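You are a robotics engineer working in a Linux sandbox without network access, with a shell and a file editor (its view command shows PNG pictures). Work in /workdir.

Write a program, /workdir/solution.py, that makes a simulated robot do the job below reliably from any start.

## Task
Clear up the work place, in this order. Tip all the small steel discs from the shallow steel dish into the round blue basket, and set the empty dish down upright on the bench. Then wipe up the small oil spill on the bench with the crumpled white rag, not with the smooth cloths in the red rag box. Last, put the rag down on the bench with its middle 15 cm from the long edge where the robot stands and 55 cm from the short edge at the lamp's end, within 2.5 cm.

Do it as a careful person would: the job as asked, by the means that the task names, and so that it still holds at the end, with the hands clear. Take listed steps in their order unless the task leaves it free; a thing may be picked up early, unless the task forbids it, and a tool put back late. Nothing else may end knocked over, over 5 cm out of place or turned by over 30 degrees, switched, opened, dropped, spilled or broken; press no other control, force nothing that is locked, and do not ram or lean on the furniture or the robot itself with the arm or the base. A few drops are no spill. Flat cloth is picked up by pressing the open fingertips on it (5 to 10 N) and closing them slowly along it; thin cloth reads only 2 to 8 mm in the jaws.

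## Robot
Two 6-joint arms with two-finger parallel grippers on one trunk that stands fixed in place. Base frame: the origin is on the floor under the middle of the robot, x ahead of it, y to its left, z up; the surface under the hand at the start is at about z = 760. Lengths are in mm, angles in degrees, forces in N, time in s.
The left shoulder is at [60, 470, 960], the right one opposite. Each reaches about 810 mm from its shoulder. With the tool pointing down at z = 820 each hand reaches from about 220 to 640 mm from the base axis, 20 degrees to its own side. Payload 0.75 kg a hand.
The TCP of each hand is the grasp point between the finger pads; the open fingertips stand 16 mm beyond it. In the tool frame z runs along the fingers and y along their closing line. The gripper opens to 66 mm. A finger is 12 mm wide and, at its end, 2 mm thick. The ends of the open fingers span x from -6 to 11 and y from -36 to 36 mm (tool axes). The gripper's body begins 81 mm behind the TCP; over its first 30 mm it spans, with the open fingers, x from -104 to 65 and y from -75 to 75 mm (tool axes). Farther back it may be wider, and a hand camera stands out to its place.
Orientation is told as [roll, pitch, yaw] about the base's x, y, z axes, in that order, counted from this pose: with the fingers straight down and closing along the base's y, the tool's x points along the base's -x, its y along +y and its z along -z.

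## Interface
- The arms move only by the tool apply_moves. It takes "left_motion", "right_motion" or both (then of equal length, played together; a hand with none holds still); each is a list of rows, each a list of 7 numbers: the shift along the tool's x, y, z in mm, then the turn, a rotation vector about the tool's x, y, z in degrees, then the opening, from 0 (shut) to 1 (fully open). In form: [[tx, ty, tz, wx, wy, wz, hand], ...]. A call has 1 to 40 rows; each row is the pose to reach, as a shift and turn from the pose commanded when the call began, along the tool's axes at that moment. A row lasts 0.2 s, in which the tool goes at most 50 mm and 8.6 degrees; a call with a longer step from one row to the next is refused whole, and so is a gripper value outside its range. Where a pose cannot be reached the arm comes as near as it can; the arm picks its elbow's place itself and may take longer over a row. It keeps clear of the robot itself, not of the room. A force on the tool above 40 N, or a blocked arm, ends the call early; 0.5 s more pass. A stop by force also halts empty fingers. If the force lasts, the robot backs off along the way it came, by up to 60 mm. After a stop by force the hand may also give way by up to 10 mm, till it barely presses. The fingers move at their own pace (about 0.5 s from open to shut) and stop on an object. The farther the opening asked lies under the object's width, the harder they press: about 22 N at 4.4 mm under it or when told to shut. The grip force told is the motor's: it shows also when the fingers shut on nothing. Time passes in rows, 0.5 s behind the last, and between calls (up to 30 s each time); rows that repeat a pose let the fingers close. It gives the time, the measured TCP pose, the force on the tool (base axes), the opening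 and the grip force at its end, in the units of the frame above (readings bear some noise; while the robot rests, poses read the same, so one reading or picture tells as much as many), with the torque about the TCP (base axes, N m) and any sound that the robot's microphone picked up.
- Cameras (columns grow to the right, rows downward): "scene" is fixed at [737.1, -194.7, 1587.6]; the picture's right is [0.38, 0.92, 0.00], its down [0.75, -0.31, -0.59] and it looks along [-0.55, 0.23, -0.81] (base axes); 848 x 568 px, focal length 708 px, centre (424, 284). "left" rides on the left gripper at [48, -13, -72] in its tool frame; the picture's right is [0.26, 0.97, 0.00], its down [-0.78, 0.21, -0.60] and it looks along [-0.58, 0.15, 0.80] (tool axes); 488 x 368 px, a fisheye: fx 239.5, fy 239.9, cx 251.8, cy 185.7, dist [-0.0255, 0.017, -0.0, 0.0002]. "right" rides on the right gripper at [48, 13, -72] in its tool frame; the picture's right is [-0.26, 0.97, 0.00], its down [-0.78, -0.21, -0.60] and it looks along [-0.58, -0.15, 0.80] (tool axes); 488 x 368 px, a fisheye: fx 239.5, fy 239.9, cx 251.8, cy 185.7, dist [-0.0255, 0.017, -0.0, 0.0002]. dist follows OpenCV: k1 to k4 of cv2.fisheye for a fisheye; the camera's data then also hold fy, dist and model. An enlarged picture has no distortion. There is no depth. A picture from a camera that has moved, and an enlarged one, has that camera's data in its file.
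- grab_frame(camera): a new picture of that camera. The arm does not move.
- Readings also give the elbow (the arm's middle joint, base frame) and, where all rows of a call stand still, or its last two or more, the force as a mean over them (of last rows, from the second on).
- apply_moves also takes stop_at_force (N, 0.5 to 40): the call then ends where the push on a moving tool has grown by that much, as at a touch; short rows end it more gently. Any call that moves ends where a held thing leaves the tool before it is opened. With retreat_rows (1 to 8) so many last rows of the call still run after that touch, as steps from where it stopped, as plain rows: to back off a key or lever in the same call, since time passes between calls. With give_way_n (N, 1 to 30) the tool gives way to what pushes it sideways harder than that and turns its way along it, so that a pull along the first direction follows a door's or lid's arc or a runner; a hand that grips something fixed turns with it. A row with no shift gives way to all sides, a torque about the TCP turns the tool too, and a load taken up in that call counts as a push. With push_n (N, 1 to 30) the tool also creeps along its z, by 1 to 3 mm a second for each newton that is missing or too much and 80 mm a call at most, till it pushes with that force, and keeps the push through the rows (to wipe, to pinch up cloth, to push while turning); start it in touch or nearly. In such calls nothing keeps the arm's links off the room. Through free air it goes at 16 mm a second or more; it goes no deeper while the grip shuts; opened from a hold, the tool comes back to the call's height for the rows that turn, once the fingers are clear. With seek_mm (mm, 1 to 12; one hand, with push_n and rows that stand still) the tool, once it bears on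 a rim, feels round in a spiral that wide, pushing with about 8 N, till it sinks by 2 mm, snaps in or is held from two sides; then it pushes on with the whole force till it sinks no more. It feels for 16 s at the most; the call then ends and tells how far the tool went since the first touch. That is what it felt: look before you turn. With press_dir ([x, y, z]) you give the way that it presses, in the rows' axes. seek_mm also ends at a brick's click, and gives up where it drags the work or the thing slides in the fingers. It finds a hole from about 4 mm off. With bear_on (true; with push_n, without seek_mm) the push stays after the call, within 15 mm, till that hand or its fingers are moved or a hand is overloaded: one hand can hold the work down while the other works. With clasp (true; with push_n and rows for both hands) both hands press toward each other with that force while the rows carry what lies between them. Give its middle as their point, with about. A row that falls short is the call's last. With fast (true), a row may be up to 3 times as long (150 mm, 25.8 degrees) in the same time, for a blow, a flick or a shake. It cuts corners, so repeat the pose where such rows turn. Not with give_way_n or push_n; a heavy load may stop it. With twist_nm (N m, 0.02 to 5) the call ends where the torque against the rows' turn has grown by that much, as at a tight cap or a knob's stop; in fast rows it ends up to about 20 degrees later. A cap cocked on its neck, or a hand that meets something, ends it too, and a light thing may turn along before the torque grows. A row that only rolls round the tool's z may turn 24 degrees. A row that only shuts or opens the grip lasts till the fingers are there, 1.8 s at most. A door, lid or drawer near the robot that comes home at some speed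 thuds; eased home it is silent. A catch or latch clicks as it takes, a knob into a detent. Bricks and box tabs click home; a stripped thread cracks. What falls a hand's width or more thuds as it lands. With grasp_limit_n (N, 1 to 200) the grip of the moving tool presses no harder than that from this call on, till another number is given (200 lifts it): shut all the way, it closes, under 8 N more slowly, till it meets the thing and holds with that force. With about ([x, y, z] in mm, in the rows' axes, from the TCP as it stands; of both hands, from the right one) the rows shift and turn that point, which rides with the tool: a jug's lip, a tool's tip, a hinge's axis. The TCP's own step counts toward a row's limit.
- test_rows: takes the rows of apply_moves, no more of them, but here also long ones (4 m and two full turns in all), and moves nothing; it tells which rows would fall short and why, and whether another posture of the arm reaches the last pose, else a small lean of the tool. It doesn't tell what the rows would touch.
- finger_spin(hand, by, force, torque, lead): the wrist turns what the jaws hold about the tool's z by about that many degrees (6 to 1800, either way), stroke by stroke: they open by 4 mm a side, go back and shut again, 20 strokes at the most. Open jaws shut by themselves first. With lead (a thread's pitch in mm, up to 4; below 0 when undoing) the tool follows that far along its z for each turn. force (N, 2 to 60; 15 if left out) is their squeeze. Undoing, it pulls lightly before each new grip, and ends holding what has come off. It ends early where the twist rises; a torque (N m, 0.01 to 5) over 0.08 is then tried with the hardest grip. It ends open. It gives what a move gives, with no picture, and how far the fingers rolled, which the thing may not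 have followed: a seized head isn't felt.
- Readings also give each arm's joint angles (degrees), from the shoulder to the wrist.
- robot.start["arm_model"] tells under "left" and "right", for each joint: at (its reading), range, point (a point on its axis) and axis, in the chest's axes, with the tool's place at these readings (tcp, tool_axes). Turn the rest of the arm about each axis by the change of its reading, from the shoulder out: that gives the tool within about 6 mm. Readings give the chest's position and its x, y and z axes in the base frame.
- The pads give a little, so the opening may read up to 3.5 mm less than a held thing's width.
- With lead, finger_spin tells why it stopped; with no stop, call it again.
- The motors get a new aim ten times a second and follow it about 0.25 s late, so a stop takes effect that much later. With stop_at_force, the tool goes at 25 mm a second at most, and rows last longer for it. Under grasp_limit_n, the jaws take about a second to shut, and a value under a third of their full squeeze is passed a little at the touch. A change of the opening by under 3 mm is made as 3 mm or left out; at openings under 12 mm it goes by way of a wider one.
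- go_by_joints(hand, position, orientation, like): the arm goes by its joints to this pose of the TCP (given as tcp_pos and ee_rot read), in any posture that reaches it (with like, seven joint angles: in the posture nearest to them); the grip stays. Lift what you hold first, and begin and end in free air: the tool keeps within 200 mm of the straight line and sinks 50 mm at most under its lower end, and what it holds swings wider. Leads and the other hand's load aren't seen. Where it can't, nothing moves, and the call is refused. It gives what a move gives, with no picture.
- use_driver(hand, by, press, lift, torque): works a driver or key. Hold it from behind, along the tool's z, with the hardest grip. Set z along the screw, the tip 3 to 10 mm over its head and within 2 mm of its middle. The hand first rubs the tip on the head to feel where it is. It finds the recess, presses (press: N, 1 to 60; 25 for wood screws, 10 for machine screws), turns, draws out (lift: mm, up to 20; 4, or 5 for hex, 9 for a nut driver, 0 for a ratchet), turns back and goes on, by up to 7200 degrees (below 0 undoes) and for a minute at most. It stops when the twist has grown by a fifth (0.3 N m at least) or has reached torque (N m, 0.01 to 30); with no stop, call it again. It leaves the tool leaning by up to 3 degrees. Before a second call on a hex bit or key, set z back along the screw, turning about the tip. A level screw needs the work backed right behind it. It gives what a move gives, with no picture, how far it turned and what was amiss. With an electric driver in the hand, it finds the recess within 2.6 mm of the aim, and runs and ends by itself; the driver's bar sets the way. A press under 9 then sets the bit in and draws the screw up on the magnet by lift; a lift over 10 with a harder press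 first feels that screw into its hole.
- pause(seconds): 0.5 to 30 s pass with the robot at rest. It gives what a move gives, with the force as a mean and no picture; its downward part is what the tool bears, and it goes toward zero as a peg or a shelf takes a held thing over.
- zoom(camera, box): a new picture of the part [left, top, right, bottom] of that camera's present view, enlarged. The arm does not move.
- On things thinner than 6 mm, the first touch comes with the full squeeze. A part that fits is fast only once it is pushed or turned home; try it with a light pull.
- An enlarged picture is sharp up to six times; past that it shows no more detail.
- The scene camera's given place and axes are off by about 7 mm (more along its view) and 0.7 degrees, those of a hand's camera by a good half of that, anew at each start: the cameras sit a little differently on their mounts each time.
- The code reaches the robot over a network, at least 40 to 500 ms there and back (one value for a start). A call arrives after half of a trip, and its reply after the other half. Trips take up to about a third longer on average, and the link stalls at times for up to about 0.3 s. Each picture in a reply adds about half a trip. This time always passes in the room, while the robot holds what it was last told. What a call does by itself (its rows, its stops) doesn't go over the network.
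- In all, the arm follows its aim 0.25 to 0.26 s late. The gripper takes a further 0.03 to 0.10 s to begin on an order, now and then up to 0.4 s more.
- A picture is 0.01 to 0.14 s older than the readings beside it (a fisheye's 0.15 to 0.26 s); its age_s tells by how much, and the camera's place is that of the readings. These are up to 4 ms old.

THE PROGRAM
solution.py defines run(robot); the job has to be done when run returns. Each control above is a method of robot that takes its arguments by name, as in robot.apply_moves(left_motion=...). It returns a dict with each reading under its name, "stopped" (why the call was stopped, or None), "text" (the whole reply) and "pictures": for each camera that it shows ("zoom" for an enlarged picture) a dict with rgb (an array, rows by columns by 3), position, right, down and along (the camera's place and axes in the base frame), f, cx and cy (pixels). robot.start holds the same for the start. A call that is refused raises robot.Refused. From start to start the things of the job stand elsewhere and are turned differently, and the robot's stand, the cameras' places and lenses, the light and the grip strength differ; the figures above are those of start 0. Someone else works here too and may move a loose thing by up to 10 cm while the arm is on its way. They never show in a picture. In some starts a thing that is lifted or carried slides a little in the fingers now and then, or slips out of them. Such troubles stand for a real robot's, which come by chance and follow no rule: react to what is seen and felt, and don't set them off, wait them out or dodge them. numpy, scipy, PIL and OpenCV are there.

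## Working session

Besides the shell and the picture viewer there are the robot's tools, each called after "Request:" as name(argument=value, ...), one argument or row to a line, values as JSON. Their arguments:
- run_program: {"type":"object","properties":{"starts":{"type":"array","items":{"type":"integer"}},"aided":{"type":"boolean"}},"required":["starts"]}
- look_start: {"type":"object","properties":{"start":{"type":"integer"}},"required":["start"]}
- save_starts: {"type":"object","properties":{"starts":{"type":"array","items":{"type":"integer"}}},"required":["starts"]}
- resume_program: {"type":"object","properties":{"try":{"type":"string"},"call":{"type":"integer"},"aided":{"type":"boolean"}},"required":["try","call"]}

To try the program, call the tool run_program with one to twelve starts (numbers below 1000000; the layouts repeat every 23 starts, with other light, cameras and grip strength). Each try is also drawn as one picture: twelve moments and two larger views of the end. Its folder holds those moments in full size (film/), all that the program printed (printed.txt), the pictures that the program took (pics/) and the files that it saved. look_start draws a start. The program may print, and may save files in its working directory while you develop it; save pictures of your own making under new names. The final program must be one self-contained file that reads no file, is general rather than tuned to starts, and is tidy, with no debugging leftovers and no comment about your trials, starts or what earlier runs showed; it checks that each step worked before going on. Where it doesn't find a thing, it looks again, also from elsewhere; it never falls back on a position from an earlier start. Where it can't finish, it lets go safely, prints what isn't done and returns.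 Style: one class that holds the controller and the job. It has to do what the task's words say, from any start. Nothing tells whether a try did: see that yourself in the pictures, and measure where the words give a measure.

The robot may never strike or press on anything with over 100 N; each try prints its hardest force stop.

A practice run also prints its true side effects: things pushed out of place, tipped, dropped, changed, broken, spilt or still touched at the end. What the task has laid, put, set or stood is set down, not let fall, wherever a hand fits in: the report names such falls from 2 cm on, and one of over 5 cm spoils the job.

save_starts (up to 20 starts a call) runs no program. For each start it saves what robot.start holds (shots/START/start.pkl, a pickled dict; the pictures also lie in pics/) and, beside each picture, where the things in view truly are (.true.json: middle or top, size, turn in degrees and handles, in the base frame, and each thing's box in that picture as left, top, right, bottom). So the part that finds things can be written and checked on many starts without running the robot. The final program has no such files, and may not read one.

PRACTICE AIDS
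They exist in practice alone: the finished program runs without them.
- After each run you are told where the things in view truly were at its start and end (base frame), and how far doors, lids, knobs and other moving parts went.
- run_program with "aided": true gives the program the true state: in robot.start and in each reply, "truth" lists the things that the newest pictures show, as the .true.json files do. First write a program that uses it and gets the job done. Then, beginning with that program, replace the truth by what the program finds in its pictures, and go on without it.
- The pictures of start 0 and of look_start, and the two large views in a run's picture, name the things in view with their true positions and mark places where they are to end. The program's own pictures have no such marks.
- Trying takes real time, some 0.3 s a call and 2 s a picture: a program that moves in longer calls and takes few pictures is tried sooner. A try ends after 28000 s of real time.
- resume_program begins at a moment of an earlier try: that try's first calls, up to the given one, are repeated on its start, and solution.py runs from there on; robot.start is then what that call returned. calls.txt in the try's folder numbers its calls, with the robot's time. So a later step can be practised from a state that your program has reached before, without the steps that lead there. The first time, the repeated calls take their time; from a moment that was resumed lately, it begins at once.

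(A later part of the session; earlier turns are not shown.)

```bash
cd /workdir && ls dev runs && wc -l dev/core.py && sed -n 1,420p dev/core.py
```

```text
dev:
camerr.py
core.py
core_v1.py
fing.py
geo.py
h.png
hold.py
jm.py
kin.py
lib0.py
m0.png
m12.png
m18.png
m6.png
mk.sh
pose.py
rapid.py
replay.py
sheet.py
summ.py
t.png
t_core.py
t_hold.py
t_in.py
t_oil.py
t_pour.py
t_pour2.py
t_pour3.py
t_rag.py
t_v.py
tex.py
tips.py
wrap.py

runs:
002_start1
004_start0
005_start0
006_start0
007_start0
007_start12
008_start0
008_start12
008_start19
009_start0
009_start12
009_start19
010_start1
010_start10
010_start11
010_start13
010_start2
010_start3
010_start4
010_start5
010_start6
010_start7
010_start8
010_start9
011_start11
012_start11
013_start11
014_start11
014_start14
014_start15
014_start16
014_start17
014_start18
014_start19
014_start20
014_start21
014_start22
014_start7
014_start8
1085 dev/core.py
"""Clear up the work place: tip the discs into the basket, wipe up the oil, lay the rag down.

The arms' readings are off by some degrees, so every picture also refines a filter that holds
the joint offsets, the camera mounts and the places of the bench's edges, the basket and the
dish. All poses below are true poses in that map; they become commands only when an arm moves.
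Lengths are in mm, angles in degrees.
"""
from types import SimpleNamespace

import cv2
import numpy as np
from scipy.ndimage import map_coordinates
from scipy.spatial.transform import Rotation

UP = np.array([0.0, 0.0, 1.0])
FINGERS_DOWN = np.diag([-1.0, 1.0, -1.0])
FULL_OPENING = 66.0
TIP_LENGTH = 16.0                       # fingertips beyond the TCP
TIP_CORNER = np.array([7.3, 34.0, 16.0])  # corner of an open fingertip, as the hand camera sees it
JOINTS = [0, 1, 3, 4, 5, 6]             # the readings that belong to real joints

BENCH_Z = 760.0
RIMS = {"dish": (55.0, BENCH_Z + 23.0), "basket": (82.0, BENCH_Z + 62.0)}  # radius, height
FLAT_Z, CLUTTER_Z = BENCH_Z + 20.0, BENCH_Z + 70.0   # tops of cloth and paper, and of the other things
PLATFORM_X, PLATFORM_Z = 200.0, 848.0     # front and top of the robot's own platform
GOAL = (145.0, 545.0)                     # the rag's place, counted from where the bench's green ends
CELL = 2.0
CELLS = np.dstack(np.mgrid[100:800:CELL, -600:800:CELL])

# Outlines of the hand (body, bracket, camera, wrist), its open fingers and the dish, in their own axes.
HAND = np.array([[x, y, z] for xs, ys, zs in (((-35, 35), (-75, 0, 75), (-81,)),
                                              ((-104, -70), (-25, 25), (-81, -111)),
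                                              ((50, 78), (-35, 10), (-60, -95)),
                                              ((-40, 40), (-40, 40), (-205,)))
                 for x in xs for y in ys for z in zs], float)
FINGERS = np.array([[x, y, z] for xs, ys, z in (((-18, 33), (-68, 68), -42), ((0,), (-50, 50), -12))
                    for x in xs for y in ys], float)
DISH = np.array([[radius * np.cos(angle), radius * np.sin(angle), z]
                 for angle in np.radians(range(0, 360, 30)) for radius, z in ((45, 0), (55, 23))])
DISH_FLARE = 25.0
DISH_OPENING = 44.0

# Layout of the filter's state. Each arm has joint offsets, a camera mount error and some play.
ARM_STATE = {"left": 0, "right": 18}
OFFSETS, MOUNT, PLAY = np.arange(6), np.arange(6, 12), np.arange(12, 18)
MAP_STATE = {"long": [36], "short": [37], "basket": [39, 40], "dish": [41, 42]}
SKEW = 38
PLAY_SPREAD = np.array([2.0, 2.0, 2.5, 0.3, 0.3, 0.2])
ARM_SPREAD = np.r_[1.2, 2.0, 2.5, 2.5, 3.5, 3.5, 3.5, 3.5, 5.0, 0.3, 0.3, 0.3, PLAY_SPREAD]
UNKNOWN = 300.0


def turn(degrees):
    """Rotation matrix of a rotation vector."""
    return cv2.Rodrigues(np.radians(np.asarray(degrees, float)))[0]


def turn_of(axes):
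    """Rotation vector of a rotation matrix."""
    return Rotation.from_matrix(axes).as_rotvec(degrees=True)


def frame(axes, origin):
    pose = np.eye(4)
    pose[:3, :3], pose[:3, 3] = axes, origin
    return pose


def place(pose, points):
    """Points given in the frame `pose`, told in the base frame."""
    return np.asarray(points, float) @ pose[:3, :3].T + pose[:3, 3]


def shifted(pose, by):
    return frame(pose[:3, :3], pose[:3, 3] + by)


def unit(vectors):
    return vectors / (np.linalg.norm(vectors, axis=-1, keepdims=True) + 1e-12)


def heading(degrees):
    return np.array([np.cos(np.radians(degrees)), np.sin(np.radians(degrees)), 0.0])


def ring(centre, radii, z):
    """Points on level circles, ten degrees apart."""
    return np.array([np.r_[centre, z] + radius * heading(angle) for radius in radii for angle in range(0, 360, 10)])


def tool_at(xy, z, yaw=0.0, pitch=0.0):
    """Pose of a tool that points down, leant back by `pitch` and then turned by `yaw`."""
    return frame(turn(UP * yaw) @ turn([0, pitch, 0]) @ FINGERS_DOWN, [xy[0], xy[1], z])


def between(first, last, step, step_turn):
    """Evenly spaced poses that lead from `first` to `last`."""
    way, swing = last[:3, 3] - first[:3, 3], turn_of(last[:3, :3] @ first[:3, :3].T)
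    count = int(np.ceil(max(np.linalg.norm(way) / step, np.linalg.norm(swing) / step_turn, 1)))
    return [frame(turn(swing * t) @ first[:3, :3], first[:3, 3] + way * t)
            for t in np.arange(1, count + 1) / count]


def dish_grip():
    """Pose of the tool, in the dish's axes, with its jaws flat on the flared wall."""
    axes = turn([0, DISH_FLARE, 0]) @ turn(UP * -90) @ FINGERS_DOWN
    height = DISH_OPENING / 2 * np.sin(np.radians(DISH_FLARE))
    return frame(axes, [48.5, 0, height] - TIP_LENGTH * axes[:, 2])


def dish_at(xy, side, lift=0.0):
    """Pose of the upright dish whose gripped side faces the heading `side`."""
    return frame(turn(UP * side), [xy[0], xy[1], BENCH_Z + lift])


def lens_angle(angle, dist):
    square = angle * angle
    return angle * (1 + square * (dist[0] + square * (dist[1] + square * (dist[2] + square * dist[3]))))


def project(view, points):
    """Pixels at which a picture shows these points."""
    local = (np.asarray(points, float) - view.pose[:3, 3]) @ view.pose[:3, :3]
    if view.dist is None:
        flat = local[..., :2] / np.maximum(local[..., 2:], 1e-3)
    else:
        aside = np.linalg.norm(local[..., :2], axis=-1, keepdims=True) + 1e-9
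        flat = local[..., :2] / aside * lens_angle(np.arctan2(aside, local[..., 2:]), view.dist)
    return flat * view.focal + view.centre


def sight_lines(view, pixels):
    """Directions of these pixels in the camera's own axes."""
    flat = (np.asarray(pixels, float) - view.centre) / view.focal
    if view.dist is None:
        return unit(np.concatenate([flat, np.ones_like(flat[..., :1])], -1))
    bent = np.linalg.norm(flat, axis=-1, keepdims=True) + 1e-9
    angle = bent
    for _ in range(4):
        angle = angle * bent / lens_angle(angle, view.dist)
    return np.concatenate([flat / bent * np.sin(angle), np.cos(angle)], -1)


def on_level(camera, lines, z):
    """Where sight lines meet the level z; those that pass over it land far away."""
    rays = lines @ camera[:3, :3].T
    return camera[:2, 3] + rays[..., :2] * (camera[2, 3] - z) / np.maximum(-rays[..., 2:], 1e-3)


def edge_points(view, channel, z, least):
    """Sub-pixel edges of a channel, laid on the level z, with the direction in which it rises."""
    smooth = cv2.GaussianBlur(channel, (0, 0), 1.0)
    slope = np.dstack([cv2.Sobel(smooth, -1, 1, 0), cv2.Sobel(smooth, -1, 0, 1)]) / 8
    size = np.linalg.norm(slope, axis=2)
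    rows, cols = np.nonzero((size > least) & ~view.hidden)
    pixels, across, here = np.c_[cols, rows], unit(slope[rows, cols]), size[rows, cols]
    back, ahead = (map_coordinates(size, (pixels + s * across).T[::-1], order=1) for s in (-1, 1))
    peak = (here >= back) & (here > ahead)
    offset = 0.5 * (back - ahead)[peak] / (back - 2 * here + ahead)[peak]
    across = across[peak]
    pixels = pixels[peak] + 0.5 + offset[:, None] * across
    lines = sight_lines(view, pixels)
    points = on_level(view.pose, lines, z)
    step, along = (on_level(view.pose, sight_lines(view, pixels + d), z) - points
                   for d in (across, across[:, ::-1] * [-1, 1]))
    normals = unit(along[:, ::-1] * [-1, 1])
    grain = np.sum(step * normals, 1)
    steep = lines @ view.pose[2, :3] < -0.35
    return SimpleNamespace(lines=lines[steep], points=points[steep], grain=np.abs(grain)[steep],
                           normals=(normals * np.sign(grain)[:, None])[steep], z=z)


def some_of(edges, chosen, most=30):
    index = np.flatnonzero(chosen)
    index = index[np.argsort(np.arctan2(*(edges.points[index] - edges.points[index].mean(0) + 1e-3).T))]
    index = index[np.linspace(0, len(index) - 1, min(most, len(index))).astype(int)]
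    return SimpleNamespace(lines=edges.lines[index], points=edges.points[index],
                           grain=edges.grain[index], z=edges.z)


def circles(edges, radius):
    """Circles of about this radius whose edges rise inward: (share of the round seen, centre, edges)."""
    votes = edges.points + radius * edges.normals
    counts, xs, ys = np.histogram2d(*votes.T, bins=[np.arange(100, 900, 4), np.arange(-700, 900, 4)],
                                    weights=np.minimum(edges.grain, 3))
    counts = cv2.GaussianBlur(counts, (0, 0), 1.2)
    found = []
    for _ in range(5):
        row, col = np.unravel_index(counts.argmax(), counts.shape)
        cv2.circle(counts, (int(col), int(row)), 10, 0, -1)
        centre, size = np.array([xs[row], ys[col]]) + 2.0, radius
        for gate in (9, 6, 4, 2.5, 2, 2):
            inward = unit(centre - edges.points)
            off = np.linalg.norm(centre - edges.points, axis=1) - size
            on = (np.abs(off) < gate) & (np.sum(inward * edges.normals, 1) > 0.96)
            system = np.r_[np.c_[-inward[on], np.ones(on.sum())], np.eye(3) * 0.3]
            change = np.linalg.lstsq(system, np.r_[off[on], 0, 0, 0.3 * (radius - size)], rcond=None)[0]
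            centre, size = centre + change[:2], size + change[2]
        sectors, members = np.unique(np.degrees(np.arctan2(*inward[on].T)) // 10, return_counts=True)
        share = np.sum(members * np.median(edges.grain[on]) > 0.08 * radius) / 36 if on.any() else 0
        if share > 0.3 and abs(size / radius - 1) < 0.08:
            found.append((share, centre, some_of(edges, on)))
    return sorted(found, key=lambda circle: -circle[0])


def border(edges, inward, top):
    """The straight edge that has all of the bench's `top` on its side `inward` (an angle), or None."""
    facing = edges.normals @ heading(inward)[:2] > 0.95
    best, most = None, 30
    for angle in inward + np.arange(-9, 9.1, 0.5):
        normal = heading(angle)[:2]
        depth = edges.points @ normal
        near = facing & (np.abs(depth - np.percentile(top @ normal, 0.1)) < 20)
        for level in np.unique(np.round(depth[near] / 2) * 2):
            on = near & (np.abs(depth - level) < 1 + 0.5 * edges.grain)
            if on.sum() > most and np.ptp(edges.points[on] @ heading(angle + 90)[:2]) > 120:
                best, most = on, on.sum()
    return None if best is None else some_of(edges, best)


def colours(rgb):
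    """Masks of the bench's green, the basket's blue and of white or grey."""
    red, green, blue = cv2.GaussianBlur(rgb.astype(np.float32), (0, 0), 0.8).transpose(2, 0, 1)
    return SimpleNamespace(
        bench=(green - red > 0.2 * green + 8) & (np.abs(blue - green) < 0.45 * (green - red)),
        blue=(blue - green > 0.17 * blue + 5) & (blue - red > 0.3 * blue),
        white=(red > 80) & (np.abs(green - red) < 0.19 * green) & (np.abs(blue - green) < 0.2 * green))


def cell_of(points):
    """Row and column of the map's cell at each point."""
    cells = ((np.asarray(points)[..., :2] - CELLS[0, 0]) / CELL).astype(int)
    return tuple(cells.clip(0, np.array(CELLS.shape[:2]) - 1).T)


def disc(radius):
    """A round kernel on the map's cells."""
    size = 2 * round(radius / CELL) + 1
    return cv2.getStructuringElement(cv2.MORPH_ELLIPSE, (size, size))


def grown(mask, by):
    return cv2.dilate(mask.astype(np.uint8), disc(by)) > 0


def opened(mask, by):
    return cv2.morphologyEx(mask.astype(np.uint8), cv2.MORPH_OPEN, disc(by)) > 0


def patches(mask, cores, reach, bench, shown):
    """Share a mask out among the cores within `reach`, and tell what borders on each part."""
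    if not cores.any():
        return
    apart, nearest = cv2.distanceTransformWithLabels((~cores).astype(np.uint8), cv2.DIST_L2, 5)
    for label in np.unique(nearest):
        cells = mask & (nearest == label) & (apart * CELL <= reach)
        if cells.any():
            fringe = grown(cells, 8) & ~grown(cells, 4)
            yield SimpleNamespace(points=CELLS[cells], centre=CELLS[cells].mean(0), area=cells.sum() * CELL ** 2,
                                  on_bench=(bench & shown)[fringe].mean(), cut=1 - shown[fringe].mean())


class ClearUp:
    def __init__(self, robot):
        self.robot = robot
        self.reading = robot.start
        self.model = robot.start["arm_model"]
        self.chest = np.array(robot.start["chest position"], float)
        self.aim = {hand: self.read_pose(hand) for hand in ARM_STATE}
        self.opening = {hand: 1.0 for hand in ARM_STATE}
        self.last_look = dict(self.aim)
        self.mount_known = set()
        self.mapped = set()
        self.tops = np.full(CELLS.shape[:2], CLUTTER_Z)
        self.holding = {hand: None for hand in ARM_STATE}
        self.trail = []
        self.spill = self.rag = None
        self.passes = 0
        self.rag_laid = False
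        self.state = np.zeros(43)
        self.cover = np.diag(np.r_[ARM_SPREAD, ARM_SPREAD, UNKNOWN, UNKNOWN, 3.0, [UNKNOWN] * 4] ** 2)
        for hand in ARM_STATE:
            self.assume_small_tip_error(hand)

    # Kinematics

    def read_pose(self, hand):
        axes = Rotation.from_euler("xyz", self.reading[hand + "_ee_rot"], degrees=True).as_matrix()
        return frame(axes @ FINGERS_DOWN, self.reading[hand + "_tcp_pos"])

    def read_joints(self, hand):
        return np.array(self.reading[hand + "_joint angles"], float)[JOINTS]

    def forward(self, hand, joints):
        """The tool's pose at these joint angles, and its change for a degree of each joint."""
        model, pose = self.model[hand], frame(np.eye(3), self.chest)
        axes, points = [], []
        for index, angle in zip(JOINTS, joints):
            axis, point = unit(np.array(model["axis"][index])), np.array(model["point"][index])
            axes.append(pose[:3, :3] @ axis)
            points.append(place(pose, point))
            swing = turn(axis * (angle - model["at"][index]))
            pose = pose @ frame(swing, point - swing @ point)
        pose = pose @ frame(turn(turn_of(np.transpose(model["tool_axes"]))), model["tcp"])
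        return pose, np.c_[np.radians(np.cross(axes, pose[:3, 3] - np.array(points))), axes].T

    def inverse(self, hand, target, joints=None):
        """Joint angles near `joints` (or with the elbow up) that reach a pose, or None."""
        if joints is None:
            reach = target[:3, 3] - self.shoulder(hand)
            side = -1 if hand == "left" else 1
            waist = side * np.degrees(np.arctan2(reach[1], reach[0]))
            yaw = np.degrees(np.arctan2(-target[0, 1], target[1, 1]))
            joints = np.array([waist, 15, 95, 0, 70, (waist - side * yaw + 180) % 360 - 180])
        for _ in range(40):
            pose, jacobian = self.forward(hand, joints)
            miss = np.r_[target[:3, 3] - pose[:3, 3], turn_of(target[:3, :3] @ pose[:3, :3].T)]
            if np.abs(miss).max() < 0.1:
                low, high = np.array(self.model[hand]["range"])[JOINTS].T
                return joints if np.all((joints > low + 6) & (joints < high - 6)) and joints[2] > 22 else None
            change = np.linalg.solve(jacobian.T @ jacobian + 0.002 * np.eye(6), jacobian.T @ miss)
            joints = joints + change * min(1, 20 / np.abs(change).max())
        return None

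    def shoulder(self, hand):
        return self.chest + self.model[hand]["point"][1]

    def true_pose(self, hand, joints, read, state):
        """Where the tool truly is when it reads `read` at these joint angles."""
        arm = state[ARM_STATE[hand]:]
        pose = self.forward(hand, joints + arm[OFFSETS])[0] @ np.linalg.inv(self.forward(hand, joints)[0]) @ read
        return frame(turn(arm[PLAY][3:]) @ pose[:3, :3], pose[:3, 3] + arm[PLAY][:3])

    def tool(self, hand):
        return self.true_pose(hand, self.read_joints(hand), self.read_pose(hand), self.state)

    def joints_for(self, hand, pose, near=None):
        """The joint readings at which the tool truly has this pose, or None."""
        arm = self.state[ARM_STATE[hand]:]
        bare = frame(turn(-arm[PLAY][3:]) @ pose[:3, :3], pose[:3, 3] - arm[PLAY][:3])
        joints = self.inverse(hand, bare, None if near is None else near + arm[OFFSETS])
        return None if joints is None else joints - arm[OFFSETS]

    def at_ease(self, hand, pose):
        """Whether a pose is in reach with the wrist neither straight nor wound up."""
        joints = self.joints_for(hand, pose)
        return joints is not None and joints[4] > 28 and abs(joints[5]) < 155

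    def joint_path(self, hand, poses, near):
        """Joint readings along a row of close poses, or None where the arm cannot follow smoothly."""
        path = []
        for pose in poses:
            joints = self.joints_for(hand, pose, near)
            if joints is None or (path and np.abs(joints - near).max() > 25):
                return None
            path.append(joints)
            near = joints
        return path

    # The filter

    def assume_small_tip_error(self, hand):
        """The joints' offsets turn the tool by degrees but shift it by only some millimetres."""
        side = 1 if hand == "left" else -1
        jacobian = self.forward(hand, self.inverse(hand, tool_at((380, 150 * side), BENCH_Z + 150)))[1]
        index = ARM_STATE[hand] + OFFSETS
        self.fuse(lambda state: jacobian[:3] @ state[index] / 7.0, index)

    def fuse(self, misfit, index, gate=np.inf):
        """Update the state by a misfit (in standard deviations) unless it surprises by over `gate`."""
        state, cover = self.state.copy(), self.cover
        for _ in range(3):
            miss, jacobian = misfit(state), np.zeros((len(misfit(state)), len(state)))
            for i in index:
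                jacobian[:, i] = (misfit(state + 0.01 * np.eye(len(state))[i]) - miss) / 0.01
            news = jacobian @ (state - self.state) - miss
            spread = jacobian @ cover @ jacobian.T + np.eye(len(miss))
            gain = np.linalg.solve(spread, jacobian @ cover).T
            state = self.state + gain @ news
        if news @ np.linalg.solve(spread, news) > gate:
            return False
        cover = cover - gain @ spread @ gain.T
        self.state, self.cover = state, (cover + cover.T) / 2
        return True

    def relocate(self, name, position):
        """Start a thing's place in the map afresh."""
        index = MAP_STATE[name]
        self.cover[index, :] = self.cover[:, index] = 0
        self.cover[index, index] = UNKNOWN ** 2
        self.state[index] = position

    def where(self, name):
        return self.state[MAP_STATE[name]].copy()

    def inside(self, name, points, state=None):
        """How far points lie inside an edge of the bench or a rim."""
        state = self.state if state is None else state
        if name in RIMS:
            return RIMS[name][0] - np.linalg.norm(points - state[MAP_STATE[name]], axis=-1)
        inward = heading(state[SKEW] + (0 if name == "long" else -90))[:2]
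        return points @ inward - state[MAP_STATE[name][0]]

    def camera_pose(self, view, state):
        mount = state[ARM_STATE[view.hand] + MOUNT]
        mounted = frame(turn(mount[3:]) @ view.mounted[:3, :3], view.mounted[:3, 3] + mount[:3])
        return self.true_pose(view.hand, view.joints, view.read, state) @ mounted

    def fuse_edges(self, view, name, edges):
        """Refine the map and the arm's errors by one thing's edges. A rim may have been moved."""
        def misfit(state):
            points = on_level(self.camera_pose(view, state), edges.lines, edges.z)
            return self.inside(name, points, state) / edges.grain

        index = np.r_[ARM_STATE[view.hand] + np.arange(18), MAP_STATE[name], SKEW]
        fused = name in self.mapped and self.fuse(misfit, index, gate=30)
        if not fused and (name in RIMS or name not in self.mapped):
            self.relocate(name, edges.centre if name in RIMS else
                          self.where(name) + self.inside(name, edges.points).mean())
            fused = self.fuse(misfit, index, gate=30)
```

```bash
cd /workdir && sed -n 420,900p dev/core.py
```

```text
            fused = self.fuse(misfit, index, gate=30)
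        view.pose = self.camera_pose(view, self.state)
        return fused

    def fuse_fingertips(self, view):
        """Find the camera's place on the hand from the corners of the open fingertips."""
        corners, seen = TIP_CORNER * [[1, -1, 1], [1, 1, 1]], []
        tool = self.tool(view.hand)
        light = cv2.GaussianBlur(view.rgb.max(2).astype(np.float32), (0, 0), 0.7)
        for corner in corners:
            guess, beyond = project(view, place(tool, [corner, corner + [1, 0, 1]]))
            left, top = np.round(guess).astype(int) - 32
            patch = cv2.resize(light[top:top + 64, left:left + 64], None, fx=4, fy=4)
            dark, bright = np.percentile(patch, [8, 60])
            finger = cv2.morphologyEx((patch < dark + 0.4 * (bright - dark)).astype(np.uint8), cv2.MORPH_OPEN,
                                      cv2.getStructuringElement(cv2.MORPH_ELLIPSE, (9, 9)))
            count, labels, stats, _ = cv2.connectedComponentsWithStats(finger)
            if count < 2 or bright - dark < 35:
                return
            pixels = np.argwhere(labels == 1 + stats[1:, cv2.CC_STAT_AREA].argmax())[:, ::-1]
            out = pixels @ unit(beyond - guess)
            seen.append((pixels[out > out.max() - 1.5].mean(0) + 0.5) / 4 + [left, top])

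        def misfit(state):
            camera = SimpleNamespace(**{**vars(view), "pose": self.camera_pose(view, state)})
            tips = place(self.true_pose(view.hand, view.joints, view.read, state), corners)
            return (project(camera, tips) - seen).ravel()

        if self.fuse(misfit, ARM_STATE[view.hand] + MOUNT, gate=20):
            self.mount_known.add(view.hand)
            view.pose = self.camera_pose(view, self.state)

    # Seeing

    def view_of(self, hand, picture):
        """A hand camera's picture with its true pose and the mask of what the hand hides."""
        read = self.read_pose(hand)
        given = frame(turn(turn_of(np.c_[picture["right"], picture["down"], picture["along"]])), picture["position"])
        view = SimpleNamespace(
            hand=hand, rgb=picture["rgb"], joints=self.read_joints(hand), read=read, seen=set(),
            mounted=np.linalg.inv(read) @ given, centre=np.array([picture["cx"], picture["cy"]]),
            focal=np.array([picture["f"], picture.get("fy", picture["f"])]),
            dist=picture["dist"] if picture.get("model") == "fisheye" else None)
        view.pose = self.camera_pose(view, self.state)
        if hand not in self.mount_known and view.dist is not None and self.opening[hand] == 1:
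            self.fuse_fingertips(view)
        hidden = np.zeros(view.rgb.shape[:2], np.uint8)
        half = self.reading[hand + "_width"] / 2
        for side in (-1, 1):
            finger = [[x, side * (half + y), z] for low, high, thick, z in
                      ((-5, 9, 4, 18), (-18, 33, 35, -42), (-25, 30, 45, -62)) for x in (low, high) for y in (-1, thick)]
            outline = project(view, place(self.tool(hand), finger)).clip(-1e4, 1e4)
            cv2.fillConvexPoly(hidden, cv2.convexHull(outline.astype(np.int32)), 1)
        margin = 9 if hand in self.mount_known else 35
        view.hidden = cv2.dilate(hidden, np.ones((margin, margin), np.uint8), borderValue=1) > 0
        if view.dist is not None:
            rows, cols = np.indices(hidden.shape)
            view.hidden |= (np.hypot(cols - view.centre[0], rows - view.centre[1]) > 245) | (rows > 0.9 * len(rows))
        view.colours = colours(view.rgb)
        return view

    def register(self, view, names):
        """Find these things in a picture and refine the map, and with it the picture's pose."""
        now, before = view.read, self.last_look[view.hand]
        moved = np.linalg.norm(now[:3, 3] - before[:3, 3]) + 3 * np.linalg.norm(turn_of(now[:3, :3] @ before[:3, :3].T))
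        keep, index = np.exp(-0.02 - moved / 400), ARM_STATE[view.hand] + PLAY
        self.last_look[view.hand] = now
        self.state[index] *= keep
        self.cover[index, :] *= keep
        self.cover[:, index] *= keep
        self.cover[index, index] += (1 - keep ** 2) * PLAY_SPREAD ** 2
        view.pose = self.camera_pose(view, self.state)
        for name in names:
            edges = self.find_rim(view, name) if name in RIMS else self.find_border(view, name)
            if edges is not None and self.fuse_edges(view, name, edges):
                view.seen.add(name)
                self.mapped.add(name)

    def find_border(self, view, name):
        red, green, _ = view.rgb.astype(np.float32).transpose(2, 0, 1)
        plain = cv2.erode((view.colours.bench & ~view.hidden).astype(np.uint8), np.ones((3, 3), np.uint8))
        lines = sight_lines(view, np.argwhere(plain)[::5, ::-1] + 0.5)
        top = on_level(view.pose, lines[lines @ view.pose[2, :3] < -0.3], BENCH_Z)
        if len(top) < 500:
            return None
        return border(edge_points(view, green - red, BENCH_Z, 5), 0 if name == "long" else -90, top)

    def find_rim(self, view, name):
        radius, z = RIMS[name]
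        red, green, blue = view.rgb.astype(np.float32).transpose(2, 0, 1)
        edges = edge_points(view, red - green if name == "dish" else blue - green, z, 4)
        for share, centre, rim in circles(edges, radius):
            if np.median(rim.grain) > 3.5 or (name in self.mapped and np.linalg.norm(centre - self.where(name)) > 200):
                continue
            if name == "dish":
                inner = self.sample(view, view.colours.white, ring(centre, [0.3 * radius, 0.6 * radius], z))
            else:
                inner = self.sample(view, view.colours.blue, ring(centre, [0.95 * radius], z))
            outer = self.sample(view, view.colours.bench, ring(centre, [radius + 4], z))
            if len(inner) > 8 and inner.mean() > 0.5 and share > 0.6 * outer.sum() / 36:
                rim.centre = centre
                return rim
        return None

    @staticmethod
    def sample(view, image, points):
        """An image's values at those of the points that the picture shows."""
        cols, rows = np.floor(project(view, points)).T
        shown = (rows >= 0) & (rows < image.shape[0]) & (cols >= 0) & (cols < image.shape[1])
        rows, cols = rows[shown].astype(int), cols[shown].astype(int)
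        return image[rows, cols][~view.hidden[rows, cols]]

    @staticmethod
    def from_above(view, image, z):
        """An image laid onto the map's cells at the level z, and the mask of the cells that it shows."""
        points = np.dstack([CELLS, np.full(CELLS.shape[:2], z)])
        pixels = (project(view, points) - 0.5).astype(np.float32)
        shown = cv2.remap((~view.hidden).astype(np.uint8), pixels, None, cv2.INTER_NEAREST) > 0
        steep = unit(points - view.pose[:3, 3])[..., 2] < -0.4
        return cv2.remap(image.astype(np.float32), pixels, None, cv2.INTER_LINEAR), shown & steep

    def take_in(self, hand, picture, names):
        view = self.view_of(hand, picture)
        self.register(view, names)
        for colour, top in ((view.colours.bench, BENCH_Z), (view.colours.white, FLAT_Z)):
            share, shown = self.from_above(view, colour, BENCH_Z)
            self.tops[shown & (share > 0.5) & (self.tops > top)] = top
        return view

    def look(self, hand, names=("basket", "dish", "long", "short"), at_rest=False):
        if not at_rest:
            self.call("pause", seconds=0.5)
        return self.take_in(hand, self.robot.grab_frame(camera=hand)["pictures"][hand], names)

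    def close_view(self, hand, xy):
        """An enlarged picture of the bench round a place."""
        view = self.look(hand, ("basket", "long"))
        pixels = project(view, ring(xy, [75], BENCH_Z))
        box = np.r_[pixels.min(0), pixels.max(0)].clip(0, np.tile(view.rgb.shape[1::-1], 2))
        return self.view_of(hand, self.robot.zoom(camera=hand, box=box.astype(int).tolist())["pictures"]["zoom"])

    def discs_in_dish(self, view):
        """Whether the small dark holes of discs show on the dish's floor."""
        holes = cv2.morphologyEx(cv2.GaussianBlur(view.rgb.max(2), (0, 0), 0.8), cv2.MORPH_BLACKHAT, np.ones((9, 9)))
        holes, shown = self.from_above(view, holes, BENCH_Z + 6)
        return bool(np.any(holes[shown & (self.inside("dish", CELLS) > 18)] > 28))

    def stray_discs(self, view):
        """The places of discs that lie on what has been bare bench."""
        return [patch.centre for patch in self.white_things(view, BENCH_Z + 2, 12)
                if 180 < patch.area < 900 and patch.on_bench > 0.7 and patch.cut < 0.1
                and self.inside("basket", patch.centre) < 12 and self.inside("long", patch.centre) > 0
                and np.linalg.norm(patch.centre - view.pose[:2, 3]) < 280 and self.tops[cell_of(patch.centre)] == BENCH_Z]

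    def white_things(self, view, z, thinnest):
        white, shown = self.from_above(view, view.colours.white, z)
        bench = self.from_above(view, view.colours.bench, z)[0] > 0.5
        white = (white > 0.5) & shown & (self.inside("dish", CELLS) < -6) & (self.inside("long", CELLS) > -25)
        white = cv2.morphologyEx(white.astype(np.uint8), cv2.MORPH_CLOSE, disc(2)) > 0
        return patches(white, opened(white, thinnest / 2), 0.6 * thinnest, bench, shown)

    def rag_in(self, view, near=None):
        """The rag: a white patch that lies by itself on the bench and is smaller than a sheet of paper."""
        least = 7000 if near is None else 2500
        for thinnest in (40, 24):
            found = [patch for patch in self.white_things(view, BENCH_Z + 8, thinnest)
                     if least < patch.area < 24000 and patch.on_bench > 0.5 + 0.2 * (near is None)
                     and (near is None or np.linalg.norm(patch.centre - near) < 160)]
            if found:
                return max(found, key=lambda patch: patch.area * patch.on_bench ** 2)
        return None

    def oil_in(self, view):
        """Patches that are yellower than the bench, and the mask of the cells that could be judged."""
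        light, shown = self.from_above(view, (view.rgb / 255.0) ** 2.2, BENCH_Z)
        bench = (self.from_above(view, view.colours.bench, BENCH_Z)[0] > 0.5) & shown
        white = self.from_above(view, view.colours.white, BENCH_Z)[0] > 0.5
        if bench.sum() < 500:
            return [], bench
        red, green, blue = cv2.GaussianBlur(light, (0, 0), 0.8).transpose(2, 0, 1)
        usual = np.median((green - red)[bench])
        yellow = (green - blue - np.median((green - blue)[bench]) / usual * (green - red)) / usual
        shown &= ~grown(opened(white, 14), 12) & (self.inside("basket", CELLS) < 0) & (self.inside("long", CELLS) > 8)
        oil = shown & (yellow > 0.12) & (green + blue - 2 * red < 1.75 * usual)
        return [patch for patch in patches(oil, grown(opened(oil, 2), 4), 2, bench | white, shown)
                if patch.on_bench > 0.6], shown

    def room(self, level):
        """For each cell, the distance to the nearest thing that rises above a level; the dish does not count."""
        free = cv2.morphologyEx((self.tops <= level).astype(np.uint8), cv2.MORPH_CLOSE, disc(4)) > 0
        free |= self.inside("dish", CELLS) > -10
        free &= (self.inside("basket", CELLS) < -2) & (CELLS[..., 0] > PLATFORM_X)
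        return cv2.distanceTransform(free.astype(np.uint8), cv2.DIST_L2, 5) * CELL

    @staticmethod
    def clearance(room, points):
        """How far points stay from the things on the bench and from the robot's platform."""
        above = points[:, 2] - np.where(points[:, 0] < PLATFORM_X + 10, PLATFORM_Z, CLUTTER_Z)
        aside = room[cell_of(points)]
        return np.where(aside > 0, np.maximum(aside, above), above).min()

    def goal(self):
        inward = np.array([heading(self.state[SKEW] + angle)[:2] for angle in (0, -90)])
        return np.linalg.solve(inward, np.r_[self.where("long"), self.where("short")] + GOAL)

    def free_spot(self, near, radius, allowed=True):
        """The nearest place with bare bench all round it, or else the roomiest one near by."""
        room = np.minimum(self.room(BENCH_Z), self.inside("long", CELLS) + 5)
        cost = np.linalg.norm(CELLS - near, axis=2) + 8 * np.maximum(radius - room, 0) + np.where(allowed, 0, 1e3)
        return CELLS[np.unravel_index(cost.argmin(), cost.shape)]

    # Moving

    def call(self, control, **arguments):
        self.reading = getattr(self.robot, control)(**arguments)
        return not self.reading["stopped"]

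    def holds(self, hand):
        return self.opening[hand] == 0 and 0.8 < self.reading[hand + "_width"] < 30

    def travel(self, hand, pose):
        """Go by the joints, with an empty hand, to a pose in free air; tells whether it is in reach."""
        joints = self.joints_for(hand, pose)
        if joints is None:
            return False
        self.rise(hand, 125)
        aim = self.forward(hand, joints)[0]
        angles = Rotation.from_matrix(aim[:3, :3] @ FINGERS_DOWN).as_euler("xyz", degrees=True)
        if not self.call("go_by_joints", hand=hand, position=aim[:3, 3].tolist(), orientation=angles.tolist(),
                         like=np.insert(joints, 2, 0).tolist()):
            self.aim[hand] = self.read_pose(hand)
            raise RuntimeError(f"the {hand} arm was stopped on its way")
        self.aim[hand] = aim
        return True

    def play(self, hand, aims, openings=None, **options):
        """Send commanded poses as rows. With push_n, the rows go on at the height that the push has found."""
        openings = [self.opening[hand]] * len(aims) if openings is None else openings
        start = self.aim[hand]
        for first in range(0, len(aims), 40):
            rows = []
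            for aim, opening in zip(aims[first:first + 40], openings[first:]):
                step = np.linalg.inv(start) @ aim
                rows.append([*step[:3, 3].tolist(), *turn_of(step[:3, :3]).tolist(), float(opening)])
            done = self.call("apply_moves", **{hand + "_motion": rows}, **options)
            start, self.aim[hand], self.opening[hand] = aim, aim, opening
            if not done:
                self.aim[hand] = self.read_pose(hand)
                raise RuntimeError(self.reading["stopped"])
            if "push_n" in options:
                self.aim[hand] = shifted(aim, UP * (self.read_pose(hand)[2, 3] - aim[2, 3]))

    def aims_along(self, hand, poses, step, step_turn=6.0):
        """The commands that lead the tool on straight lines through these poses."""
        aims, joints, last = [self.aim[hand]], self.read_joints(hand), self.tool(hand)
        for pose in poses:
            path = self.joint_path(hand, between(last, pose, 40, 8), joints)
            if path is None:
                raise RuntimeError(f"the {hand} arm cannot reach that far")
            joints, last = path[-1], pose
            aims += between(aims[-1], self.forward(hand, joints)[0], step, step_turn)
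        return aims[1:]

    def move(self, hand, poses, step=30.0, step_turn=6.0, opening=None):
        aims = self.aims_along(hand, poses, step, step_turn)
        self.play(hand, aims, None if opening is None else [opening] * len(aims))

    def nudge(self, hand, by, step=10.0):
        """Shift the command, whatever the soft joints have made of it so far."""
        self.play(hand, between(self.aim[hand], shifted(self.aim[hand], by), step, 6))

    def rise(self, hand, height):
        """Go straight up, if the tool is lower than this over the bench."""
        short = BENCH_Z + height - self.aim[hand][2, 3]
        if short > 10:
            self.nudge(hand, UP * short, 25)

    def centre_over(self, hand, xy, within):
        """Make up for the joints' give until the tool is over a place."""
        for _ in range(3):
            miss = xy - self.tool(hand)[:2, 3]
            if np.linalg.norm(miss) < within:
                break
            self.nudge(hand, np.r_[miss, 0])

    def press(self, hand, force, aims=None, openings=None):
        """Bear down on the bench, standing still or along these commands."""
        aims = aims or [self.aim[hand]] * (6 if openings is None else len(openings))
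        self.play(hand, aims, openings, push_n=force, press_dir=(-self.aim[hand][2, :3]).tolist())

    def set_jaws(self, hand, opening, rows=3):
        openings = [*np.linspace(self.opening[hand], opening, rows + 1)[1:], opening]
        self.play(hand, [self.aim[hand]] * len(openings), openings)

    def park(self, hand):
        self.travel(hand, tool_at((300, 330 if hand == "left" else -330), BENCH_Z + 290))

    def reaching(self, hand, xy):
        """The easiest pose with the fingertips on a place and the hand clear of things, or None."""
        away, room = xy - self.shoulder(hand)[:2], self.room(FLAT_Z)
        poses = []
        for pitch in (0, -8, 10, -16, 20, -24):
            for swing in (0, -30, 30, -60, 60, -90, 90):
                axes = tool_at(xy, 0, np.degrees(np.arctan2(away[1], away[0])), pitch)[:3, :3] @ turn(UP * swing)
                pose = frame(axes, np.r_[xy, BENCH_Z] - TIP_LENGTH * axes[:, 2])
                lack = max(3 - self.clearance(room, place(pose, np.r_[HAND, FINGERS])), 0)
                poses.append((10 * lack + abs(pitch) + abs(swing) / 6, pose))
        for _, pose in sorted(poses, key=lambda option: option[0])[:20]:
            if all(self.at_ease(hand, shifted(pose, [*unit(away) * 20, up])) for up in (0, 120)):
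                return pose
        return None

    def hand_for(self, xy, hands=("left", "right")):
        """The first of these hands that reaches a place, and its pose there."""
        for hand in hands:
            pose = self.reaching(hand, xy)
            if pose is not None:
                return hand, pose
        raise RuntimeError("a thing lies out of reach")

    # Searching

    def look_down_on(self, hand, xy, height=220.0, swing=0.0):
        """Look at a place so that it shows just over the gap between the open fingers."""
        away, side = xy - self.shoulder(hand)[:2], -1 if hand == "left" else 1
        for pitch in (0, -10, -20, -30):
            pose = tool_at((0, 0), BENCH_Z + height, np.degrees(np.arctan2(away[1], away[0])) + swing, pitch)
            camera, line = place(pose, [48, 13 * side, -72]), pose[:3, :3] @ [-0.3, -0.1 * side, 1]
            foot = camera[:2] + line[:2] * (BENCH_Z - camera[2]) / line[2]
            if self.travel(hand, shifted(pose, [*(xy - foot), 0])):
                break
        return self.look(hand)

    def views_round(self, hand, xy, height=220.0):
        """Looks at a place: first from above, then from all round it."""
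        yield self.look_down_on(hand, xy, height)
        yield self.look_down_on(hand, xy, 270, 40)
        for angle in (0, 90, -90, 180):
            aside = xy + 110 * heading(angle)[:2]
            yield self.look_down_on(hand, aside.clip([PLATFORM_X + 60, -480], [600, 480]), 240)

    def find(self, name, height=220.0):
        """A picture from above that shows the dish or the basket."""
        for view in self.views_round("left", self.where(name), height):
            if name in view.seen:
                return view
        raise RuntimeError(f"the {name} was not found")

    def find_rag(self, hand):
        """The rag, seen whole, near the place where it was last."""
        for view in self.views_round(hand, self.rag):
            rag = self.rag_in(view, self.rag)
            if rag is not None and (rag.cut > 0.1 or np.linalg.norm(rag.centre - self.rag) > 50):
                rag = self.rag_in(self.look_down_on(hand, rag.centre, 240), rag.centre)
            if rag is not None and rag.cut < 0.3:
                self.rag = rag.centre
                return rag
        raise RuntimeError("the rag was not found")

    def survey(self):
        """Map the bench's edges, the dish and the basket, and learn the left arm's errors on the way."""
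        self.park("right")
        edge = self.where("long")[0] if "long" in self.mapped else PLATFORM_X
        stations = ((150, 400, 270, 70, 0), (130, 380, 200, 10, 15), (140, 170, 190, -55, 10), (120, 170, 220, 0, 15),
                    (190, 440, 230, 100, 0), (90, 450, 200, 60, -10), (150, 20, 250, -45, 10), (230, 260, 250, 0, 20))
        for count, (x, y, height, yaw, pitch) in enumerate(stations, 1):
            self.travel("left", tool_at((edge + x, y), BENCH_Z + height, yaw, pitch))
            self.look("left")
            if count >= 4 and self.mapped == set(MAP_STATE):
                return
        raise RuntimeError("not found: " + ", ".join(sorted(set(MAP_STATE) - self.mapped)))

    # The dish and its discs

    def grip_side(self, xy, liked):
        """The heading of that side of a dish at xy where the hand has most room."""
        room, scores = self.room(FLAT_Z), {}
        for side in range(-30, 211, 15):
            pose = dish_at(xy, side) @ dish_grip()
            outline = np.r_[HAND, FINGERS - np.sign(FINGERS) * [0, (FULL_OPENING - DISH_OPENING) / 2, 0]]
            if all(self.at_ease("left", shifted(pose, UP * up)) for up in (0, 130)):
                scores[side] = min(self.clearance(room, place(pose, outline)), 25) - abs(side - liked) / 30
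        if not scores:
            raise RuntimeError("the dish is out of reach")
        return max(scores, key=scores.get)

    def grasp_dish(self):
        """Take the dish by its wall, after a last look from close by."""
        for _ in range(4):
            centre = self.where("dish")
            side = self.grip_side(centre, 150)
            hover = dish_at(centre, side) @ dish_grip() @ frame(np.eye(3), [0, 0, -45])
            self.travel("left", shifted(hover, UP * 80))
            self.move("left", [hover], step=15, opening=DISH_OPENING / FULL_OPENING)
            if "dish" not in self.look("left", ("basket", "dish", "long")).seen:
                self.find("dish")
            elif np.linalg.norm(self.where("dish") - centre) < 12:
                break
        else:
            raise RuntimeError("the dish was not found from close by")
        target = (dish_at(self.where("dish"), side) @ dish_grip())[:3, 3]
        self.nudge("left", target + 7 * UP - self.tool("left")[:3, 3], step=8)
        self.centre_over("left", target[:2], 6)
        self.press("left", 2)
        self.set_jaws("left", 0, 4)
        if not self.holds("left"):
            raise RuntimeError("the fingers missed the dish")
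        self.holding["left"] = "dish"
        return side

    def pour_poses(self, lip_side, toward):
        """Tool poses that tilt the dish over its lip at `lip_side`, as low over the basket as is safe."""
        poses, lip = [], RIMS["dish"][0] * heading(lip_side) + UP * (RIMS["dish"][1] - BENCH_Z)
        for tilt in range(32, 121, 4):
            axes = turn(np.cross(UP, heading(toward)) * tilt) @ turn(UP * (toward - lip_side))
            dish = frame(axes, np.r_[self.where("basket"), 0] - 22 * heading(toward) * min(tilt / 90, 1) - axes @ lip)
            tool = dish @ dish_grip()
            poses.append(shifted(tool, UP * max(CLUTTER_Z + 15 - place(tool, HAND)[:, 2].min(),
                                                RIMS["basket"][1] + 22 - place(dish, DISH)[:, 2].min())))
        return poses

    def plan_pour(self, start):
        for lip_side in (-135, -120, -105, -90):
            for toward in (40, 50, 60, 70, 80, 30):
                poses = self.pour_poses(lip_side, toward)
                way = between(start, shifted(poses[0], UP * 20), 40, 8) + poses
                if self.joint_path("left", way + [shifted(pose, UP * 30) for pose in poses[::-1]], None):
                    return poses
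        raise RuntimeError("the basket is out of reach")

    def watch_basket(self):
        """Set the right hand's camera where it sees the basket beside the pouring hand."""
        for x, y, yaw in ((-20, -290, 78), (30, -250, 95), (-70, -300, 60)):
            self.travel("right", tool_at(self.where("basket") + [x, y], BENCH_Z + 240, yaw))
            if "basket" in self.look("right", ("basket", "long")).seen:
                return
        raise RuntimeError("the basket was not found")

    def pour(self, side):
        """Lift the held dish, tip it over the basket, and bring it back the same way to just over the bench."""
        home, basket = self.where("dish"), self.where("basket")
        raised = dish_at(home, side, 105) @ dish_grip()
        poses = self.plan_pour(raised)
        self.move("left", [raised, shifted(poses[0], UP * 20), poses[3]], step=22, step_turn=7)
        self.trail += [home, (home + basket) / 2]
        self.look("right", ("basket",), at_rest=True)
        if np.linalg.norm(self.where("basket") - basket) > 12:
            raise RuntimeError("the basket was moved")
        self.move("left", poses[5:12:2] + poses[12:], step=20, step_turn=8.4)
        back = [shifted(pose, UP * 25) for pose in poses[-3::-2]]
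        self.move("left", back + [raised, dish_at(home, side, 14) @ dish_grip()], step=30, step_turn=8.4)

    def dish_spot(self):
        """A free place for the dish that is out of the rag's way."""
        return self.free_spot(self.goal() + [80, 165], 75, np.linalg.norm(CELLS - self.goal(), axis=2) > 170)

    def set_dish_down(self, spot):
        """Carry the held dish to a spot, low where the way is free, and let go of it on the bench."""
        dish = self.tool("left") @ np.linalg.inv(dish_grip())
        here, side = dish[:2, 3], np.degrees(np.arctan2(dish[1, 0], dish[0, 0]))
        end_side = self.grip_side(spot, (side + 90) % 360 - 90)
        free = self.room(BENCH_Z)[cell_of(np.linspace(here, spot, 20))].min() > RIMS["dish"][0]
        lift = 14 if free and dish[2, 3] < BENCH_Z + 40 else 105
        stages = [dish_at(here, side, lift), dish_at(spot, end_side, lift), dish_at(spot, end_side, 6)]
        self.move("left", [stage @ dish_grip() for stage in stages], step=30, step_turn=7)
        self.press("left", 2)
        if not self.holds("left"):
            raise RuntimeError("the dish has left the fingers")
        self.set_jaws("left", DISH_OPENING / FULL_OPENING)
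        self.holding["left"] = None
        self.relocate("dish", spot)
        away = shifted(self.aim["left"], -60 * self.aim["left"][:3, 2] + 10 * UP)
        self.play("left", between(self.aim["left"], away, 12, 6) + between(away, shifted(away, UP * 70), 25, 6))
        self.set_jaws("left", 1, 1)

    def empty_dish(self):
        """Pour until the dish stands empty and upright at its spot."""
        for _ in range(5):
            full = self.discs_in_dish(self.find("dish", 170))
            if not full and np.linalg.norm(self.where("dish") - self.dish_spot()) < 50:
                return
```

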